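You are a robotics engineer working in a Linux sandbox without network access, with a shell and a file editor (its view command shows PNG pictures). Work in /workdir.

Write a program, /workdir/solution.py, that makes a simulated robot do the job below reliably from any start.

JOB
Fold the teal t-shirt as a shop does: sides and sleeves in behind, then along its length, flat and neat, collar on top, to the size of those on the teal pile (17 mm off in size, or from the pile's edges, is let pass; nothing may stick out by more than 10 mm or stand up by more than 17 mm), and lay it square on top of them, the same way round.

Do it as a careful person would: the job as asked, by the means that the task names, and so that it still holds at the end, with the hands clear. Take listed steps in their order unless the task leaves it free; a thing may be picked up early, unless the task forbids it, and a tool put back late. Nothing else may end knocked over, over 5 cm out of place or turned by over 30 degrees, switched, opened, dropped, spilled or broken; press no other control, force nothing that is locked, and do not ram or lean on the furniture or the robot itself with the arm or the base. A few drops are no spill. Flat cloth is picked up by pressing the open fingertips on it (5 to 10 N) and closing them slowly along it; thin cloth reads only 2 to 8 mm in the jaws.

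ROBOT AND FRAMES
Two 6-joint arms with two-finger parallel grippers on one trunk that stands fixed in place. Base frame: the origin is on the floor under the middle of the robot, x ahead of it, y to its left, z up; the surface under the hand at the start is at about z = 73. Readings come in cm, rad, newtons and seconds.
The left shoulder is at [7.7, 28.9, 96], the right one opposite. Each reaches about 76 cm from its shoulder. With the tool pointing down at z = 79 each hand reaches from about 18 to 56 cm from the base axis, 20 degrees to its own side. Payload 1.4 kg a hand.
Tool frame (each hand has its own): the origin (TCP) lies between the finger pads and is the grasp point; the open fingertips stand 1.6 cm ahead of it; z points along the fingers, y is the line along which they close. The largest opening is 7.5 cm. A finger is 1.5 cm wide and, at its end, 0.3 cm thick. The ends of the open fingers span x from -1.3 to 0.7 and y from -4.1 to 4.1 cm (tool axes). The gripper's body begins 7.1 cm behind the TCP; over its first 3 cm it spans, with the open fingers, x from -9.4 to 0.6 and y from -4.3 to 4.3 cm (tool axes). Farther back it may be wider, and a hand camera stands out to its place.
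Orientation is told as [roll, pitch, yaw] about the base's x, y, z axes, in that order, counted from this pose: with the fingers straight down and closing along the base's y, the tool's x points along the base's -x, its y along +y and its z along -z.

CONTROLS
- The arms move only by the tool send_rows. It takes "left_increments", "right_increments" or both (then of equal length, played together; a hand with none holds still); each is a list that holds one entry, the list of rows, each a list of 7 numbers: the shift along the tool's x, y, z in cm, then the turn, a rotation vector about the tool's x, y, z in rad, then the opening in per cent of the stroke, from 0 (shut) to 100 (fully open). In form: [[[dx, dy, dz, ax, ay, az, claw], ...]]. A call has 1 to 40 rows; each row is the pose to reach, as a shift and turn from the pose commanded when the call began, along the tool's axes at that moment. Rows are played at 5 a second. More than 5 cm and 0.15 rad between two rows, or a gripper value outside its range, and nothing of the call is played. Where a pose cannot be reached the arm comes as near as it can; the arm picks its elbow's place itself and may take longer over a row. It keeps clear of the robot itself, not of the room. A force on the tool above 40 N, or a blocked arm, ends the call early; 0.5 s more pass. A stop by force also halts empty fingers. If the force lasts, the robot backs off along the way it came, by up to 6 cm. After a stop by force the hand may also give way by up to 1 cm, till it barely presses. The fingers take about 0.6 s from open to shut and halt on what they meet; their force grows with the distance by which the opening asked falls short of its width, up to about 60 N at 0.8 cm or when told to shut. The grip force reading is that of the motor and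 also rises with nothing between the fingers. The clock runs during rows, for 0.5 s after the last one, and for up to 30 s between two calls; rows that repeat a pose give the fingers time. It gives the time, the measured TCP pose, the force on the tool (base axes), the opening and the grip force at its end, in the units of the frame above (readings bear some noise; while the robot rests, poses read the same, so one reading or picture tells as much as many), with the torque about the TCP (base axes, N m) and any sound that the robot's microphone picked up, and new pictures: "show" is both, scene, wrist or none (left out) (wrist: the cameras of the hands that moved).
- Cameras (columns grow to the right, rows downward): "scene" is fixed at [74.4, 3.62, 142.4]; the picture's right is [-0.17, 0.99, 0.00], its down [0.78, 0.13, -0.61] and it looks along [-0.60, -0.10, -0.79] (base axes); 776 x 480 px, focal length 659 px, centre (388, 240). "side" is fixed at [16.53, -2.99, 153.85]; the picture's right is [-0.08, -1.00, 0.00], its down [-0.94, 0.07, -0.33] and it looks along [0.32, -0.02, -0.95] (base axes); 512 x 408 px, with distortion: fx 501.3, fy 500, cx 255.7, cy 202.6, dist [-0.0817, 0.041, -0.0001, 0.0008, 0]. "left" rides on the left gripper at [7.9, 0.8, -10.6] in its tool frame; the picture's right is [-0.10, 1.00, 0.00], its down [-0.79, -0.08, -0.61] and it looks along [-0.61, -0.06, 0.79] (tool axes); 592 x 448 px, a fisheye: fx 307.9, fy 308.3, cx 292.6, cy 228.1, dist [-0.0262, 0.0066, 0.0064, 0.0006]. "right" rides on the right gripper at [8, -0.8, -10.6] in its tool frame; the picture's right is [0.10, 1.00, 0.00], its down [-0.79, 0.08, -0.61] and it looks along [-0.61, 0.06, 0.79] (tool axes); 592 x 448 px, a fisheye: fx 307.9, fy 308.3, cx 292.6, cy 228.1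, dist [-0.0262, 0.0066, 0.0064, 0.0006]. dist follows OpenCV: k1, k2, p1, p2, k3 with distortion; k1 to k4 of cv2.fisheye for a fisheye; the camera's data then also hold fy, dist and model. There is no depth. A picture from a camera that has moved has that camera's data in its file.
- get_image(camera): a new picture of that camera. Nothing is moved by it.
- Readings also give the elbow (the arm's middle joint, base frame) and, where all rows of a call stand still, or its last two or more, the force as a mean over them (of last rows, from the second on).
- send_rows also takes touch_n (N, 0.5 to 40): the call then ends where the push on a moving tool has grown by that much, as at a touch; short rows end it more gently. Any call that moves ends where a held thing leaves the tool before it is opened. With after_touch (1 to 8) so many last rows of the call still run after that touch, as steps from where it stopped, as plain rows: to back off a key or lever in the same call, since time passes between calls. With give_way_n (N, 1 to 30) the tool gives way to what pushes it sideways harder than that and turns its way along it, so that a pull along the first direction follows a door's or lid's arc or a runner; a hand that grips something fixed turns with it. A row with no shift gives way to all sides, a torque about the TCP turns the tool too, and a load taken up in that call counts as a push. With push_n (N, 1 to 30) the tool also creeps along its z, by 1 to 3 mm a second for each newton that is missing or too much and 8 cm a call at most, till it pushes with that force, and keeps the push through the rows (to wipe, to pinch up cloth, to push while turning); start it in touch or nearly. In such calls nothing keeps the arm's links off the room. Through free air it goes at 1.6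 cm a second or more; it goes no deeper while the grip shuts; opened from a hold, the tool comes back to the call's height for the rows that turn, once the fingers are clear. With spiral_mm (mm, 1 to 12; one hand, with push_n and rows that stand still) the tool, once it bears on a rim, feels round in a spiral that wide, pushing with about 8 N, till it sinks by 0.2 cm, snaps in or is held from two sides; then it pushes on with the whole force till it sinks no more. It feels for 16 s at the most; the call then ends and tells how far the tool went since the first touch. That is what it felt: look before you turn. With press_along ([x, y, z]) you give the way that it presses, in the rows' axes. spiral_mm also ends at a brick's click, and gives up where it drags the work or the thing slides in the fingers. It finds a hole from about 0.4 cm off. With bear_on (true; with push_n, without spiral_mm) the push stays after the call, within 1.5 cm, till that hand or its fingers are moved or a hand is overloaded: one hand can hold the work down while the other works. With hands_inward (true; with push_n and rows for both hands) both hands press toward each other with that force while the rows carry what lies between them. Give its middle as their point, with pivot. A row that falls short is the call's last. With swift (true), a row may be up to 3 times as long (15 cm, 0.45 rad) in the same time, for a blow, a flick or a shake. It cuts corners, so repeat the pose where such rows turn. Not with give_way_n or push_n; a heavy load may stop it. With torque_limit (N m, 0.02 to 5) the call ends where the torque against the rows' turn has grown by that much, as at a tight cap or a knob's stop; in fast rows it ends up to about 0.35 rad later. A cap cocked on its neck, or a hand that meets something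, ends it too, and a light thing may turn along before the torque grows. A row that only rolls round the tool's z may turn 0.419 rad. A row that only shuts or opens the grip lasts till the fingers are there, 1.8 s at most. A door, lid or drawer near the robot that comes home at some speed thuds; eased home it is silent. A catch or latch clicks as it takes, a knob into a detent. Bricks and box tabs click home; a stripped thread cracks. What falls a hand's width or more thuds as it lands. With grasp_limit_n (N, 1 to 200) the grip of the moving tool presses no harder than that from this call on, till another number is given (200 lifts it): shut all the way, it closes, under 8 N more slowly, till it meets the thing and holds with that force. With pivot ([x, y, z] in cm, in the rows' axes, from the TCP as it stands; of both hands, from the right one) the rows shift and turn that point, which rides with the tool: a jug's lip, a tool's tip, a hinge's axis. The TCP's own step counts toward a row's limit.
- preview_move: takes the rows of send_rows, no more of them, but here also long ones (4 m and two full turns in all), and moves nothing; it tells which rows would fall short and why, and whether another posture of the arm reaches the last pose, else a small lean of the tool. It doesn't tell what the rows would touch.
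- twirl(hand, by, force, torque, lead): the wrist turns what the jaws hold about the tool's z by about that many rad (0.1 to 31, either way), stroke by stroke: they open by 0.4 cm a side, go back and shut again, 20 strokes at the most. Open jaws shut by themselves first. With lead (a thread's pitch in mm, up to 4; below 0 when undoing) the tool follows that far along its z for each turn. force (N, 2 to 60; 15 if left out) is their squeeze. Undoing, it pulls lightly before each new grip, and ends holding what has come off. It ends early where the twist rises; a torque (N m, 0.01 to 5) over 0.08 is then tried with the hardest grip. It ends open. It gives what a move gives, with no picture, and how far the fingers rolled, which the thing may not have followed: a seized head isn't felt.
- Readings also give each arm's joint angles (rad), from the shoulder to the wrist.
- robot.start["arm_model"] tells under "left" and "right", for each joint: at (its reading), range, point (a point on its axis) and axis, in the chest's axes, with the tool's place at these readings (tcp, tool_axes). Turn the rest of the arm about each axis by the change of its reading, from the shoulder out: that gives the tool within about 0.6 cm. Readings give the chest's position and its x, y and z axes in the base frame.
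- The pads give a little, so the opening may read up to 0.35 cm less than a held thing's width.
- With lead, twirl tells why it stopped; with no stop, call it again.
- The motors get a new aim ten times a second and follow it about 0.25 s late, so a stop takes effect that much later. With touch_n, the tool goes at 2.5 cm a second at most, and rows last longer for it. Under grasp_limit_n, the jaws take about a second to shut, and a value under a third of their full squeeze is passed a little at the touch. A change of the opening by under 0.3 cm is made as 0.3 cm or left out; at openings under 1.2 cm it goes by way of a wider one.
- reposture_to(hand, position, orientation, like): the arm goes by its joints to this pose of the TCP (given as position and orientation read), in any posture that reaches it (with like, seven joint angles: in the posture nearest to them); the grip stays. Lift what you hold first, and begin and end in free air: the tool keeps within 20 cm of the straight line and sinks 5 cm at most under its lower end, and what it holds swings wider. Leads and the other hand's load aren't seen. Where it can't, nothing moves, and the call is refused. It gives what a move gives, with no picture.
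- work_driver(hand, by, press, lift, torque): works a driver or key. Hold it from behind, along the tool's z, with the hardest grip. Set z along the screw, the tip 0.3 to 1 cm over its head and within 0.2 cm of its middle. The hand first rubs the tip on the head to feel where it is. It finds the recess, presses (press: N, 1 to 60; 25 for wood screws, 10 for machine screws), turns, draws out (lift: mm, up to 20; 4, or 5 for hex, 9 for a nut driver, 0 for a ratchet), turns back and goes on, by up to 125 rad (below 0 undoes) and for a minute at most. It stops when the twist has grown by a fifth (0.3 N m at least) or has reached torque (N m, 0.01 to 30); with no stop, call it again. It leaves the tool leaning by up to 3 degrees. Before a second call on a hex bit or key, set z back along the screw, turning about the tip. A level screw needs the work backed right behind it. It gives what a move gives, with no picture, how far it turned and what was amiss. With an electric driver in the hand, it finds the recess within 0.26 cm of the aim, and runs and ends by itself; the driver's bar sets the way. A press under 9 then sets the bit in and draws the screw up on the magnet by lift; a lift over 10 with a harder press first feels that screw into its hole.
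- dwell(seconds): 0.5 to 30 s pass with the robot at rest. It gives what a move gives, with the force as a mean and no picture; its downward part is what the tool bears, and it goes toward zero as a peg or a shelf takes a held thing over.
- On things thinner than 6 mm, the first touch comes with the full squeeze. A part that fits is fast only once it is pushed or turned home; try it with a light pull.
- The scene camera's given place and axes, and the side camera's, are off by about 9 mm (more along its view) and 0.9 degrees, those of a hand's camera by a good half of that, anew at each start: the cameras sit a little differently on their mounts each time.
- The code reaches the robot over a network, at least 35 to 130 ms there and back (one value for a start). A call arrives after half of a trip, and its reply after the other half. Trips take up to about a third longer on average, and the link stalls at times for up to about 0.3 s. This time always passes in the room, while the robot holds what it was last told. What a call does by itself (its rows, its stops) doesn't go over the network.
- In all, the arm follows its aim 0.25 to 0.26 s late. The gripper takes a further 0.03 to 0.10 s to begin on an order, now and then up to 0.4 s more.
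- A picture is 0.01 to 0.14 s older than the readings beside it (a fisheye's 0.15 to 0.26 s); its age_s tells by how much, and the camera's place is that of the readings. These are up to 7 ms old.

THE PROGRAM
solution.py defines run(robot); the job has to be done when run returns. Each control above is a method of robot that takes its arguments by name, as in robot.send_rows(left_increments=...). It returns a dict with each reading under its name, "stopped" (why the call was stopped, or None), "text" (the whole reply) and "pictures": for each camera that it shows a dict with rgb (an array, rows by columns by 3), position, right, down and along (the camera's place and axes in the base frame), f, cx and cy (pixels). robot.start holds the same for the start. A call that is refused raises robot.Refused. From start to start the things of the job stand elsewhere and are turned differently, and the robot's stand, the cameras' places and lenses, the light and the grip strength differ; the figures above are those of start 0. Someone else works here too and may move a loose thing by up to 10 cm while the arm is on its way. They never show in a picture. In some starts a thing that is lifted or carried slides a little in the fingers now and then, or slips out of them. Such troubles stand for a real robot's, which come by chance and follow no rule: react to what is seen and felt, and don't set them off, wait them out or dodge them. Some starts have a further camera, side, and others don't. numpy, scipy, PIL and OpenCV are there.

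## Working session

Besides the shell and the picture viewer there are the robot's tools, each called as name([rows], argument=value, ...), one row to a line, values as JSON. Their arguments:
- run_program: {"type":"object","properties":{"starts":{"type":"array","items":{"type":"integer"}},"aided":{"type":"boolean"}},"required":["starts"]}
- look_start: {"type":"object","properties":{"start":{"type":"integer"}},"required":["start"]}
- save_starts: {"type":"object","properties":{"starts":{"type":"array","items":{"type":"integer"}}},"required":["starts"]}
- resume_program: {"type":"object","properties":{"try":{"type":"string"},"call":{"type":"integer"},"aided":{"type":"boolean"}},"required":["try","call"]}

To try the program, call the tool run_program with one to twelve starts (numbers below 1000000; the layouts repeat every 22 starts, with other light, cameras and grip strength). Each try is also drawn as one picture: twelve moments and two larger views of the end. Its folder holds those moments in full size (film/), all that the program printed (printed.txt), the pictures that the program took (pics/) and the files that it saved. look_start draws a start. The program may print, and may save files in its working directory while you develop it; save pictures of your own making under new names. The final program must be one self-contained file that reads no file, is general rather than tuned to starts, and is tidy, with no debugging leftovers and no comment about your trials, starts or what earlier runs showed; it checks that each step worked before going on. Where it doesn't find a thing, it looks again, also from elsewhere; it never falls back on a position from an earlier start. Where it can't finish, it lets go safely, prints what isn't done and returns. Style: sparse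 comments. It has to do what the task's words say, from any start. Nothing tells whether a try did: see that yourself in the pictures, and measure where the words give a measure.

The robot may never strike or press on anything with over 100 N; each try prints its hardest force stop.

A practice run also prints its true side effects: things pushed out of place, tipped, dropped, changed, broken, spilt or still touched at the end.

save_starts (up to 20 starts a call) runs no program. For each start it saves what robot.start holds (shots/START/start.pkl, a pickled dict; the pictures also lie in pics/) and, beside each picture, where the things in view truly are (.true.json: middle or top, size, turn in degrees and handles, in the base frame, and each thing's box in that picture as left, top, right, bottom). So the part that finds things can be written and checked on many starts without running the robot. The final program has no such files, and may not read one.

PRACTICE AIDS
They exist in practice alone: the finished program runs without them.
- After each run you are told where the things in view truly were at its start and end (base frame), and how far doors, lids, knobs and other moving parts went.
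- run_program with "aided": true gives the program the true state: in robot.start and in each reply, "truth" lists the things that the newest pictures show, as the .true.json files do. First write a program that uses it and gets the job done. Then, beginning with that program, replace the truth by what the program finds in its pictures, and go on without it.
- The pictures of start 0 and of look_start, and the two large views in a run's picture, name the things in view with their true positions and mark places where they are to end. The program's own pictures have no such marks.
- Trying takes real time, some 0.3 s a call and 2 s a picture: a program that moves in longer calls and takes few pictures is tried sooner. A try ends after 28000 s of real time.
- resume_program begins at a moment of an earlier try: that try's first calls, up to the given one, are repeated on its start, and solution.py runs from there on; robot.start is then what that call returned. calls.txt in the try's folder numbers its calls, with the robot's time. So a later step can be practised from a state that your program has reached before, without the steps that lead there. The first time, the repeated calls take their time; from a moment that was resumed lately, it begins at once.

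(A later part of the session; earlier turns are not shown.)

```bash
cd /workdir && wc -l src/*.py && cat src/a_head.py
```

```text
  335 src/a_head.py
  313 src/b_vision.py
  488 src/c_job.py
   73 src/dbg.py
    4 src/x0.py
   10 src/x1.py
   55 src/x10.py
   30 src/x11.py
    9 src/x2.py
   25 src/x3.py
   27 src/x4.py
  125 src/x5.py
   35 src/x6.py
   33 src/x7.py
   23 src/x8.py
   54 src/x9.py
  118 src/xb.py
 1757 total
"""Fold the teal t-shirt as a shop does and lay it on the teal pile. Lengths in cm, forces in N."""
import re
from collections import namedtuple

import cv2
import numpy as np
from scipy.interpolate import PchipInterpolator
from scipy.ndimage import binary_dilation, map_coordinates
from scipy.optimize import least_squares, nnls

rad = np.radians
HANDS = ('left', 'right')
SIGN = {'left': 1, 'right': -1}
OTHER = {'left': 'right', 'right': 'left'}
UP = np.array([0., 0., 1.])
TABLE = 73.0

DOWN = np.diag([-1., 1., -1.])
TIP = np.array([0.35, 0., 1.6])
STROKE = 7.5
HELD = 0.12
JOINTS = [0, 1, 3, 4, 5, 6]
FRICTION = rad([0.4, 1.5, 1.0, 1.15, 0.6, 0.9])
SAG = rad([0., -0.25, 0., 0., 0., 0.])
STIFFNESS = np.array([8000., 8000., 8000., 1000., 1000., 1000.])

# The shirt's own axes: u from the middle of the hem to the collar, v to the left.
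NECK, MIDDLE, GYRATION = 43.4, 21.5, 15.5
HALF_WIDTH, HALF_LENGTH, PILE_HEIGHT = 9.45, 11.45, 4.2
CREASE, CENTRE, PACKET_HEIGHT, PACKET_GYRATION = 22.1, 33.55, 3., 8.
# Half outlines; each corner is u, v, how far each of these may be off, and the radius of the edge.
COLLAR = [(43.65, 6.9, .2, .2, .25), (45., 5.3, .2, .2, .25), (43.75, 2.8, .2, .2, .25), (NECK, 0., .2, .2, .25)]
OPEN = [(0., 0., .25, .1, .25), (0., 8.3, .25, .1, .25), (0., 16.65, .25, .5, .25), (8.8, 16.65, .1, .4, .25),
        (17.6, 16.65, .1, .3, .25), (26.4, 16.62, .2, .2, .25), (24.55, 20.3, .4, .4, .25),
        (34.15, 26.1, .4, .4, .25), (37.6, 20.3, .3, .2, .25), (40., 15.9, .2, .2, .25),
        (41.1, 13.4, .2, .2, .25)] + COLLAR
SHOULDER = [(32., HALF_WIDTH, .1, 1., .9), (42.5, HALF_WIDTH, .6, 1., .6)] + COLLAR
TUCKED = [(0., 0., .4, .1, .3), (0., HALF_WIDTH, .7, 1., .7), (10.5, HALF_WIDTH, .1, 1., .9),
          (21., HALF_WIDTH, .1, 1., .9)] + SHOULDER
DOUBLED = [(CREASE, 0., 1.5, .1, 1.8), (CREASE, HALF_WIDTH, 1.5, 1., 1.5)] + SHOULDER
STAGES = {'flat': (OPEN, OPEN), 'half': (TUCKED, OPEN), 'strip': (TUCKED, TUCKED), 'packet': (DOUBLED, DOUBLED)}
# The print on a folded shirt, from the middle of that shirt.
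DOTS = np.array([(u, v) for u in (-0.9, -4.3, -7.8) for v in (5.3, 1.85, -1.6, -5.15)])
DOT_DEPTHS = np.tile([0.35, 0.8, 0.85, 0.55], 3)
DOT_RADIUS = 1.4


class Setback(Exception):
    """A step did not work; the hands have to come clear and look again."""


class Impasse(Exception):
    """The job cannot be finished."""


def mat(v):
    return cv2.Rodrigues(np.asarray(v, float))[0]


def vec(R):
    return cv2.Rodrigues(np.ascontiguousarray(R))[0].ravel()


def unit(v):
    return np.asarray(v, float) / np.linalg.norm(v)


def level(v):
    return unit(np.asarray(v) * [1, 1, 0])


def blend(A, B, k):
    return A @ mat(vec(A.T @ B) * np.clip(k, 0, 1))


def tool(yaw=0., lean=(0., 0.)):
    """Fingers down, turned by yaw, with the wrist tipped toward the level vector lean (rad)."""
    return mat([-lean[1], lean[0], 0]) @ mat(yaw * UP) @ DOWN


def clearance(R, gap):
    """How far the lowest corner of the fingertips lies under the point between them."""
    return -min((R @ [x, y, 0])[2] for x in (-0.5, 1.0) for y in (-gap / 2 - 0.1, gap / 2 + 0.1))


def curve(way, count):
    """Even steps along a smooth curve; the first two columns of way measure its length."""
    way = np.array(way, float)
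    s = np.r_[0, np.cumsum(np.linalg.norm(np.diff(way[:, :2], axis=0), axis=1))]
    return PchipInterpolator(s, way)(np.linspace(0, s[-1], count + 1)[1:])


def pulls(spots, ways, gyration):
    """How sliding cloth shifts and turns (times its gyration) when spots off its middle are pulled in these ways."""
    return np.array([[np.cos(a), np.sin(a), (u * np.sin(a) - v * np.cos(a)) / gyration]
                     for u, v in spots for a in rad(ways)]).T


def trail(points, yaw, spot):
    """The yaw at which a folded shirt ends up when a spot off its middle is drawn along the points."""
    for du, dv in np.diff(points, axis=0):
        u, v, _ = mat(yaw * UP) @ [*spot, 0]
        yaw += (u * dv - v * du) / (u * u + v * v + PACKET_GYRATION ** 2)
    return yaw


class Frame:
    """Level axes u and v; calling it gives a point in the base frame."""

    def __init__(self, origin, yaw):
        self.o, self.yaw = np.array(origin, float), yaw
        self.u = np.array([np.cos(yaw), np.sin(yaw), 0.])
        self.v = np.cross(UP, self.u)

    def __call__(self, u, v, z=0.):
        return self.o + np.multiply.outer(u, self.u) + np.multiply.outer(v, self.v) + np.multiply.outer(z, UP)

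    def local(self, points):
        return (points - self.o) @ np.c_[self.u, self.v]

    def at(self, u, v, z=0., turn=0.):
        return Frame(self(u, v, z), self.yaw + turn)

    def tool(self, ahead=0., left=0., turn=0.):
        return tool(self.yaw + rad(turn), rad(ahead) * self.u + rad(left) * self.v)

    def rolled(self, ahead, left):
        return mat(-rad(left) * self.u) @ self.tool(ahead)

    def slid(self, twist):
        yaw = self.yaw + twist[2] / GYRATION
        middle = self(MIDDLE, 0) + mat((self.yaw + yaw) / 2 * UP) @ [twist[0], twist[1], 0]
        return Frame(Frame(middle, yaw)(-MIDDLE, 0), yaw)

    def twist_to(self, other):
        shift = (other(MIDDLE, 0) - self(MIDDLE, 0)) @ mat((self.yaw + other.yaw) / 2 * UP)
        return np.r_[shift[:2], GYRATION * (other.yaw - self.yaw)]


Step = namedtuple('Step', 'tip R gap push', defaults=(None, None, None, 0.))


class Arm:
    """An arm's kinematics and camera, with what is known of the errors of its readings."""

    def __init__(self, hand, start):
        model, chest = start['arm_model'][hand], np.array(start['chest position'])
        self.at = np.array(model['at'])[JOINTS]
        self.low, self.high = np.array(model['range'])[JOINTS].T
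        self.points = np.array(model['point'])[JOINTS] + chest
        self.axes = np.array([unit(a) for a in np.array(model['axis'])[JOINTS]])
        self.R0 = mat(vec(np.array(model['tool_axes']).T @ DOWN)) @ DOWN
        self.tip0 = np.array(model['tcp']) + chest + self.R0 @ TIP
        self.q, self.aim, self.gap = self.at.copy(), self.at.copy(), start[hand + '_width']
        self.shift, self.twist = np.zeros(3), np.zeros(6)
        self.lag, self.load = np.zeros(6), np.zeros(6)
        self.goal = Step(*self.pose(), self.gap)
        picture = start['pictures'][hand]
        self.lens = self.R0.T @ (picture['position'] - self.tip0)
        self.lens_axes = self.R0.T @ np.c_[picture['right'], picture['down'], picture['along']]
        self.align_camera(picture)

    def chain(self, q):
        R, t, points, axes = np.eye(3), np.zeros(3), [], []
        for point, axis, angle in zip(self.points, self.axes, q - self.at):
            points.append(R @ point + t)
            axes.append(R @ axis)
            turn = mat(axis * angle)
            t, R = t + R @ (point - turn @ point), R @ turn
        return R @ self.tip0 + t, R @ self.R0, np.array(points), np.array(axes)

    def pose(self):
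        return self.chain(self.q)[0] + self.shift, self.chain(self.q + self.twist)[1]

    def solve(self, tip, R, q):
        """The joint angles nearest to a pose, and what is left of the error."""
        low, high = self.low + 0.04, self.high - 0.04
        low[2] = 0.4
        for _ in range(60):
            now, _, points, axes = self.chain(q)
            J = np.vstack([np.cross(axes, now - points).T, 3 * axes.T])
            error = np.r_[tip - now - self.shift, 3 * vec(R @ self.chain(q + self.twist)[1].T)]
            step = J.T @ np.linalg.solve(J @ J.T + 0.3 * np.eye(6), error)
            stuck = ((q <= low) & (step < 0)) | ((q >= high) & (step > 0))
            if stuck.any():
                J = J * ~stuck
                step = J.T @ np.linalg.solve(J @ J.T + 0.3 * np.eye(6), error)
            if np.abs(step).max() < 1e-4:
                break
            q = np.clip(q + step * min(1, 0.3 / np.abs(step).max()), low, high)
        return q, np.linalg.norm(error)

    def outward(self, tip):
        return level(tip - self.points[0])

    def reaches(self, tip, R, spare):
        return self.solve(tip + spare * self.outward(tip), R, self.at)[1] < 0.01

    def least(self, tip, posture, least=0, most=45, spare=1.5):
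        """The first angle from least to most for whose posture the arm reaches tip."""
        return next((t for t in range(least, most, 3) if self.reaches(tip, posture(t), spare)), most)

    def leaning(self, tip, posture, *limits, **spare):
        return posture(self.least(tip, posture, *limits, **spare))

    def align_camera(self, picture):
        """Correct the camera's place on the hand by where it sees the open fingertips."""
        tips = np.array([[0.35, y, 0] for y in (-self.gap / 2 - 0.17, self.gap / 2 + 0.17)])

        def expected(d):
            return pixels(picture, (tips - self.lens - d[:3]) @ mat(d[3:]) @ self.lens_axes)

        seen = [fingertip(picture['rgb'], near, side) for near, side in zip(expected(np.zeros(6)), (1, -1))]
        if all(s is not None for s in seen):
            d = least_squares(lambda d: np.r_[(expected(d) - seen).ravel() / 0.7, d[:3] / 0.3, d[3:] / 0.005],
                              np.zeros(6)).x
            self.lens, self.lens_axes = self.lens + d[:3], mat(d[3:]) @ self.lens_axes

    def adopt(self, view):
        """Take over the hand's pose as a fit has found it; the height stays as the joints read it."""
        tip = self.chain(view.q)[0]
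        ray = view.R @ view.lens
        k = (tip[2] - view.tip[2]) * ray[2] / (ray[2] ** 2 + 25)
        twist = np.zeros(6)
        for _ in range(4):
            _, R, _, axes = self.chain(view.q + twist)
            twist[3:] += np.linalg.solve(axes[3:].T, vec(view.R @ R.T))
        self.errors = (view.tip + k * ray - tip) * [1, 1, 0], twist, view.lens * (1 - k)

    @property
    def errors(self):
        return self.shift, self.twist, self.lens

    @errors.setter
    def errors(self, errors):
        self.shift, self.twist, self.lens = errors
        self.goal = Step(*self.pose(), self.goal.gap)

    def line(self, way, stride=3., turn=0.11):
        """Even steps from the present goal through the steps of way, whose empty fields stay as they are."""
        last, path = self.goal, []
        for step in way:
            step = Step(*(old if new is None else new for old, new in zip(last, step)))
            move, spin = step.tip - last.tip, vec(last.R.T @ step.R)
            count = int(max(1, np.ceil(max(np.linalg.norm(move) / stride, np.linalg.norm(spin) / turn,
                                           abs(step.gap - last.gap) / 1.875, (step.push - last.push) / 1.8))))
            path += [Step(last.tip + k * move, last.R @ mat(k * spin), last.gap + k * (step.gap - last.gap),
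                          last.push + k * (step.push - last.push)) for k in np.arange(1, count + 1) / count]
            last = step
        return path

    def rows(self, path):
        """Rows for send_rows that lead the soft joints by their friction, their sag and the push asked for."""
        tip0, R0 = self.chain(self.aim)[:2]
        if self.goal.push > 0:
            q = self.solve(self.goal.tip, self.goal.R, self.q)[0]
        else:
            q = self.q
            self.lag = np.clip(self.aim - q - SAG - self.load, -1.3 * FRICTION, 1.3 * FRICTION)
        rows = []
        for step in path:
            before, q = q, self.solve(step.tip, step.R, q)[0]
            way = np.sign(q - before)
            lag = way * np.maximum(FRICTION, self.lag * way)
            self.lag = self.lag + (lag - self.lag) * (1 - np.exp(-np.abs(q - before) / rad(0.25)))
            tip, _, points, axes = self.chain(q)
            self.load = -step.push * np.cross(axes, tip - points)[:, 2] / STIFFNESS
            self.aim = np.clip(q + SAG + self.lag + self.load, self.low + 0.01, self.high - 0.01)
            tip, R = self.chain(self.aim)[:2]
            opening = np.clip(100 * step.gap / STROKE, 0, 100)
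            rows.append(np.r_[R0.T @ (tip - R @ TIP - tip0 + R0 @ TIP), vec(R0.T @ R), opening])
        self.goal = path[-1]
        return np.array(rows)

    def back(self, distance):
        return Step(self.goal.tip - distance * self.goal.R[:, 2])

    def halt(self):
        self.aim, self.load = self.q.copy(), np.zeros(6)
        self.goal = Step(*self.pose(), self.goal.gap)


def is_swift(rows):
    rows = np.vstack([np.zeros(7), rows])
    return any(np.linalg.norm(b[:3] - a[:3]) > 4.95 or np.linalg.norm(vec(mat(a[3:6]).T @ mat(b[3:6]))) > 0.148
               for a, b in zip(rows, rows[1:]))


class Hands:
    def __init__(self, robot):
        self.robot = robot
        self.arms = {h: Arm(h, robot.start) for h in HANDS}

    def __getitem__(self, hand):
        return self.arms[hand]

    def send(self, paths, options):
        rows = {h: self[h].rows(path) for h, path in paths.items()}
        if any(is_swift(r) for r in rows.values()):
            options = dict(options, swift=True)
        try:
            reply = self.robot.send_rows(**{h + '_increments': [r.tolist()] for h, r in rows.items()}, **options)
        except self.robot.Refused as refusal:
            reply = {**self.robot.dwell(seconds=0.5), 'stopped': str(refusal)}
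        for h, arm in self.arms.items():
            arm.q, arm.gap = np.array(reply[h + '_joint angles'])[JOINTS], reply[h + '_width']
        return reply

    def play(self, paths, look=False, holding=(), burst=20, **options):
        """Play the hands' paths together, burst rows a call at most; with look, return their views at the end."""
        count = max(map(len, paths.values()))
        paths = {h: path + path[-1:] * (count - len(path)) for h, path in paths.items()}
        done, burst = 0, int(np.ceil(count / np.ceil(count / burst)))
        while done < count:
            if look and count - done <= burst:
                options['show'] = 'wrist'
            reply = self.send({h: path[done:done + burst] for h, path in paths.items()}, options)
            stop = reply['stopped'] or ('out of reach' in reply['text'] and 'a pose was out of reach')
            if stop:
                for h in paths:
                    self[h].halt()
                if 'left the tool' not in stop:
                    raise Setback(stop)
            if any(self[h].gap < HELD for h in holding):
                raise Setback('the cloth is not in the fingers')
            row = re.search(r'row (\d+)', stop) if stop else None
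            done += burst if not stop else max(1, int(row.group(1)) - 1) if row else 1
        if look:
            return [View(reply['pictures'][h], self[h]) for h in paths]

    def go(self, ways, stride=3., turn=0.11, rest=0, **options):
        paths = {h: self[h].line(way, stride, turn) for h, way in ways.items()}
        return self.play({h: path + path[-1:] * rest for h, path in paths.items()}, **options)
```

```bash
cd /workdir && cat src/b_vision.py
```

```text
def pixels(picture, points):
    """Where points given in a fisheye camera's own axes lie in its picture."""
    x, y, z = np.moveaxis(points, -1, 0)
    r = np.hypot(x, y) + 1e-9
    angle = np.minimum(np.arctan2(r, z), 1.5)
    scale = angle * np.polyval(np.r_[picture['dist'][3::-1], 1], angle ** 2) / r
    return np.stack([picture['cx'] + picture['f'] * x * scale, picture['cy'] + picture['fy'] * y * scale], -1)


def peak(score):
    """Column, row and height of the highest inner point of an array, between the cells."""
    row, col = np.add(np.unravel_index(score[1:-1, 1:-1].argmax(), np.subtract(score.shape, 2)), 1)

    def between(a, b, c):
        return np.clip((a - c) / (2 * (a - 2 * b + c) - 1e-9), -1, 1)

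    return (col + between(*score[row, col - 1:col + 2]), row + between(*score[row - 1:row + 2, col]),
            score[row, col])


def fingertip(rgb, near, side, reach=26):
    corners = np.array([(-2, 1.5), (0, 0), (2.5, 0.5), (6.5, 16), (8, 50), (-33, 50), (-26, 38)])
    wedge = np.zeros((256, 240), np.uint8)
    cv2.fillPoly(wedge, [((corners * [side, 1] + [30.5, 14.5]) * 4 - 0.5).round().astype(np.int32)], 255)
    wedge = cv2.resize(wedge, (60, 64), interpolation=cv2.INTER_AREA).astype(np.float32)
    wedge = cv2.GaussianBlur(wedge, (0, 0), 0.8)[4:44, 8:52]
    x, y = near.round().astype(int)
    dark = -np.log(rgb[y - 10 - reach:y + 30 + reach, x - 22 - reach:x + 22 + reach, 1].astype(np.float32) + 8)
    col, row, score = peak(cv2.matchTemplate(dark, wedge, cv2.TM_CCOEFF_NORMED))
    return np.array([x + col - reach, y + row - reach]) if score > 0.7 else None


class View:
    """A hand camera's picture, sorted by colour, with the pose of the hand that took it."""

    def __init__(self, picture, arm):
        self.picture, self.arm, self.q = picture, arm, arm.q.copy()
        self.tip, self.R = arm.pose()
        self.lens, self.moved, self.agreement = arm.lens, np.zeros(6), 0.
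        red, green, blue = np.moveaxis(cv2.GaussianBlur(picture['rgb'].astype(np.float32), (0, 0), 0.8) + 3, -1, 0)
        tint, cool = np.log(green / red), np.log(blue / green)
        top = ground((20, 76), (-46, 66), TABLE, 0.7)
        t, c, g = (self.on(image, top) for image in (tint, cool, green))
        top = (t - c > 0.1) & (c < -0.06) & (c > -0.45) & (t > -0.2) & (t < 0.25) & (g > 35)
        t, c, g = (np.median(x[top]) for x in (t, c, g)) if top.any() else (0.05, -0.2, 120)
        self.tint, cool, self.red = tint - t, cool - c, np.log(red)
        self.teal = (self.tint > 0.19) & (cool > 0.03) & (green > 18)
        self.table = (np.abs(self.tint) < 0.1) & (np.abs(cool) < 0.085) & (green > 22)
        self.lit = self.table & (green > 0.4 * g)
        self.print = (self.tint < 0.19) & (cool > 0.06) & (red > 0.4 * g)

    @property
    def eye(self):
        return self.tip + self.R @ self.lens

    def project(self, points):
        return pixels(self.picture, (points - self.eye) @ self.R @ self.arm.lens_axes)

    def sample(self, image, at, order=1):
        return map_coordinates(image.astype(np.float32), [at[..., 1], at[..., 0]], order=order, cval=0)

    def on(self, image, points):
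        return self.sample(image, self.project(points))

    def move(self, step):
        self.tip, self.R, self.moved = self.tip + step[:3], mat(step[3:]) @ self.R, self.moved + step


class Shape:
    """Corners in a frame, each free to give a little, and the points between them that a camera can see."""

    def __init__(self, frame, nominal, give, mix):
        self.frame, self.nominal, self.give, self.mix = frame, nominal, give, mix
        self.offset = np.zeros_like(nominal)

    @property
    def corners(self):
        return self.nominal + self.offset

    def move(self, step):
        self.frame = Frame(self.frame.o + [step[0], step[1], 0], self.frame.yaw + step[2])
        self.offset = self.offset + step[3:].reshape(2, -1).T

    def fit(self, views, reaches, doubt=(0.4, 1.5)):
        """Adjust the shape and the hands' poses (in doubt by so many cm and degrees) to what the views show."""
        size = 3 + self.offset.size
        spread = np.r_[10., 10., 0.3, self.give.T.ravel(), np.tile(np.repeat([doubt[0], rad(doubt[1])], 3), len(views))]
        for reach in reaches:
            matches = [self.match(view, reach) for view in views]
            for _ in range(3):
                normal = np.diag(spread ** -2.)
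                pull = np.concatenate([np.zeros(3), self.offset.T.ravel()] + [v.moved for v in views]) / spread ** 2
                for i, (view, (index, seen, across)) in enumerate(zip(views, matches)):
                    points = self.points(view)[index]
                    miss, *nudged = (((view.project(points + d) - seen) * across).sum(1)
                                     for d in np.vstack([np.zeros(3), 0.01 * np.eye(3)]))
                    slope = (np.stack(nudged, 1) - miss[:, None]) / 0.01
                    J = np.zeros((len(index), len(spread)))
                    J[:, :size] = np.c_[slope[:, :2], np.cross(points - self.frame.o, slope)[:, 2],
                                        (slope @ self.frame.u)[:, None] * self.mix[index],
                                        (slope @ self.frame.v)[:, None] * self.mix[index]]
                    J[:, size + 6 * i:size + 6 * i + 6] = -np.c_[slope, np.cross(points - view.tip, slope)]
                    weight = 1 / ((reach / 6 + 0.3) ** 2 + 0.06 ** 2 * (slope ** 2).sum(1) + miss ** 2)
                    normal += J.T @ (weight[:, None] * J)
                    pull += J.T @ (weight * miss)
                step = -np.linalg.solve(normal, pull)
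                self.move(step[:size])
                for view, part in zip(views, step[size:].reshape(-1, 6)):
                    view.move(part)
        for view in views:
            view.agreement = self.agreement(view)
        return self


class Outline(Shape):
    """The shirt's outline at one of the STAGES."""

    def __init__(self, stage, frame):
        left, right = STAGES[stage]
        table = np.array(left + [(u, -v, *rest) for u, v, *rest in right[-2:0:-1]])
        self.stage, count, mix, self.side = stage, len(table), [], []
        for i in range(count):
            parts = max(1, round(np.linalg.norm(table[(i + 1) % count, :2] - table[i, :2])))
            for k in (np.arange(parts) + 0.5) / parts:
                mix.append((1 - k) * np.eye(count)[i] + k * np.eye(count)[(i + 1) % count])
                self.side.append(i)
        super().__init__(frame, table[:, :2], table[:, 2:4], np.array(mix))
        self.radius = (self.mix @ table[:, 4])[:, None]
        self.used = np.ones(len(mix), bool)

    def normals(self):
        along = (np.roll(self.corners, -1, 0) - self.corners)[self.side]
        along /= np.linalg.norm(along, axis=1)[:, None]
        return np.outer(along[:, 0], self.frame.v) - np.outer(along[:, 1], self.frame.u)

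    def points(self, view):
        """Where the lines of sight graze the rounded edge."""
        out = self.normals()
        core = self.frame(*(self.mix @ self.corners).T) + self.radius * (UP - out)
        across, down = ((core - view.eye) * out).sum(1)[:, None], (core - view.eye)[:, 2:]
        return core + self.radius * (across * UP - down * out) / np.hypot(across, down)

    def across(self, view):
        points, out = self.points(view), self.normals()
        at = view.project(points)
        along = view.project(points + 0.1 * np.cross(out, UP)) - at
        across = np.c_[along[:, 1], -along[:, 0]] / (np.linalg.norm(along, axis=1)[:, None] + 1e-9)
        return at, across * np.sign(((view.project(points + 0.1 * out) - at) * across).sum(1))[:, None]

    def match(self, view, reach):
        """The nearest steps from teal to table, across the outline."""
        at, across = self.across(view)
        s = np.arange(-reach - 4., reach + 5.)
        line = at[:, None] + s[None, :, None] * across[:, None]
        tint, teal, table = view.sample(view.tint, line), *(view.sample(m, line, 0) > 0 for m in (view.teal, view.table))
        edge = teal[:, 1:-7] & teal[:, 2:-6] & teal[:, 4:-4] & ~teal[:, 5:-3] & table[:, 7:-1] & table[:, 8:]
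        index = np.flatnonzero(edge.any(1) & self.used)
        k = np.where(edge[index], np.abs(s[4:-4]), np.inf).argmin(1) + 4
        near = tint[index[:, None], k[:, None] + np.arange(-3, 5)]
        inside, outside = near[:, :2].mean(1)[:, None], near[:, 6:].mean(1)[:, None]
        offset = s[k] - 1.5 + np.clip((near[:, 2:6] - outside) / (inside - outside + 1e-6), 0, 1).sum(1)
        return index, at[index] + offset[:, None] * across[index], across[index]

    def agreement(self, view):
        """The share of the outline in sight that lies on an edge."""
        at, across = self.across(view)
        clear = self.used.copy()
        for s in (-12, -6, 6, 12):
            clear &= view.sample(view.teal | view.lit, at + s * across, 0) > 0
        return clear[self.match(view, 6)[0]].sum() / (clear.sum() + 3)

    def edge(self, u, sign):
        """How far to one side the outline lies at u, below the sleeves."""
        corners = self.corners[(self.nominal[:, 1] * sign > 9) & (self.nominal[:, 1] * sign < 17)]
        corners = corners[corners[:, 0].argsort()]
        return sign * np.interp(u, *corners.T)

    def axis(self, near, far):
        """The frame midway between the sides, from u = near to far."""
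        u = np.linspace(near, far, 7)
        slope, v = np.polyfit(u, (self.edge(u, 1) - self.edge(u, -1)) / 2, 1)
        return Frame(self.frame(0, v), self.frame.yaw + np.arctan(slope))

    def middle(self):
        """The frame at the middle of the folded shirt."""
        axis = self.axis(CREASE, 42)
        return axis.at((self.end(axis, 0) + axis.local(self.neck())[0] + CENTRE + HALF_LENGTH - NECK) / 2, 0)

    def end(self, frame, v):
        """Where the near end lies along a frame, at v."""
        corners = frame.local(self.frame(*self.corners[self.nominal[:, 0] == self.nominal[0, 0]].T))
        corners = corners[corners[:, 1].argsort()]
        return np.interp(v, corners[:, 1], corners[:, 0])

    def neck(self):
        return self.frame(*self.offset[self.nominal[:, 0] >= NECK].mean(0) + [NECK, 0])

    def near(self, u, v):
        """How far the outline has given next to a point."""
        return (self.mix @ self.offset)[np.linalg.norm(self.mix @ self.nominal - [u, v], axis=1).argmin()]


class Print(Shape):
    """The dots on a folded shirt."""

    def __init__(self, frame):
        super().__init__(frame, DOTS, np.full(DOTS.shape, 0.03), np.eye(len(DOTS)))

    def points(self, view):
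        return self.frame(*self.corners.T, -DOT_DEPTHS)

    def match(self, view, reach, cell=0.1):
        half = round(1.25 * DOT_RADIUS / cell)
        r = np.hypot(*np.mgrid[-half:half + 1, -half:half + 1]) * cell
        disc = cv2.GaussianBlur((r < DOT_RADIUS).astype(np.float32), (0, 0), 1.5)
        span = half + round(min(1.6, 0.4 + reach / 10) / cell)
        v, u = np.meshgrid(*[np.arange(-span, span + 1) * cell] * 2)
        index, seen = [], []
        for i, dot in enumerate(self.points(view)):
            patch = Frame(dot, self.frame.yaw)
            at = view.project(patch(u, v))
            col, row, score = peak(cv2.matchTemplate(view.sample(view.red, at), disc, cv2.TM_CCOEFF_NORMED))
            around = np.s_[round(row):round(row) + 2 * half + 1, round(col):round(col) + 2 * half + 1]
            if score > 0.7 and view.sample(view.teal | view.print, at[around]).mean() > 0.85:
                index += [i, i]
                seen += [view.project(patch((row + half - span) * cell, (col + half - span) * cell))] * 2
        return np.array(index, int), np.reshape(seen, (-1, 2)), np.tile(np.eye(2), (len(index) // 2, 1))

    def agreement(self, view):
        return len(self.match(view, 2)[0]) / DOTS.size


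def polygon(corners, yaw, half, cell):
    """A mask with x down and y across whose middle cell is the origin of the corners."""
    mask = np.zeros((2 * half + 1, 2 * half + 1), np.uint8)
    at = Frame(np.zeros(3), yaw)(*np.transpose(corners))[:, 1::-1] / cell + half
    cv2.fillPoly(mask, [(at * 16).round().astype(np.int32)], 255, cv2.LINE_AA, 4)
    return mask.astype(np.float32) / 255


def ground(xs, ys, z, cell):
    x, y = np.meshgrid(np.arange(*xs, cell), np.arange(*ys, cell), indexing='ij')
    return np.dstack([x, y, np.full(x.shape, z)])


def cloth_map(views, grid, pile):
    """1 where the views show teal and -1 where they show the table, and the print; the pile is left out."""
    teal, table, dots = (sum(v.on(getattr(v, name), grid) for v in views) for name in ('teal', 'lit', 'print'))
    apart = (np.abs(pile.local(grid)) > [HALF_LENGTH + 3, HALF_WIDTH + 3]).any(-1)
    return (teal - table) / np.maximum(teal + table, 1) * apart, dots / len(views) * apart


def box(near, far, half):
    return np.array([(near, half), (far, half), (far, -half), (near, -half)])


def search(grid, yaws, layers):
    """The best score and frame; layers(yaw) gives pairs of a map over the grid and a mask to lay on it."""
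    found = []
    for yaw in yaws:
        score = sum(cv2.filter2D(image.astype(np.float32), -1, mask, borderType=cv2.BORDER_CONSTANT)
                    for image, mask in layers(yaw))
        at = np.unravel_index(score.argmax(), score.shape)
        found.append((score[at], Frame(grid[at], yaw)))
    return max(found, key=lambda pair: pair[0])


def find_shirt(views, pile, stages=STAGES):
    """The stage and place that cover most teal and least table; the print tells a folded shirt's way round."""
    grid = ground((5, 95), (-55, 70), TABLE + 1, 1.)
    cloth, dots = cloth_map(views, grid, pile)
    best, shirt = 200, None
    for stage in stages:
        folded = stage == 'packet'
        middle = CENTRE if folded else MIDDLE
        corners = Outline(stage, None).nominal - [middle, 0]

        def layers(yaw):
            yield cloth, polygon(corners, yaw, 31, 1.)
            if folded:
                yield dots, polygon(box(-10, 1, 7), yaw, 15, 1.) - polygon(box(1, 12, 7), yaw, 15, 1.)

        score, frame = search(grid, rad(np.arange(-180, 180, 4) if folded else np.arange(-48, 49, 3)), layers)
        if score > best:
            best, shirt = score, Outline(stage, frame.at(-middle, 0, -1))
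    return shirt


def misfit(shirt, views, pile):
    """The area of cloth outside the outline and of bare table inside it."""
    local = ground((-12, 58), (-35, 35), 0., 0.5)
    cloth, _ = cloth_map(views, shirt.frame(local[..., 0], local[..., 1], 0.5), pile)
    inside = polygon(shirt.corners - [23, 0], 0., 70, 0.5)[:-1, :-1] > 0.5
    outside, inside = (~binary_dilation(m, iterations=4) for m in (inside, ~inside))
    return 0.25 * ((cloth[outside] > 0.9).sum() + (cloth[inside] < -0.9).sum())


def find_print(view, near, radius, turn):
    """The middle of a folded shirt's top, if its print is seen within radius and turn (degrees) of the frame near."""
    cell, span = 0.5, np.array([-1, 1]) * (radius + 12)
    grid = ground(near.o[0] + span, near.o[1] + span, near.o[2] - DOT_DEPTHS.mean(), cell)
    teal, table, dots = (view.on(m, grid) for m in (view.teal, view.table, view.print))
    ring = DOT_RADIUS * np.array([(np.cos(a), np.sin(a)) for a in np.arange(12) * np.pi / 6])

    def layers(yaw):
        spots = sum(polygon(dot + ring, yaw, 30, cell) for dot in DOTS)
        plain = polygon(box(1 - HALF_LENGTH, HALF_LENGTH - 1, HALF_WIDTH - 1), yaw, 30, cell) - spots
        return (dots - teal, spots / spots.sum()), (teal - table - dots, plain / plain.sum())

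    score, frame = search(grid, near.yaw + rad(np.arange(-turn, turn + 1, 3)), layers)
    return frame.at(0, 0, DOT_DEPTHS.mean()) if score > 0.8 else None
```

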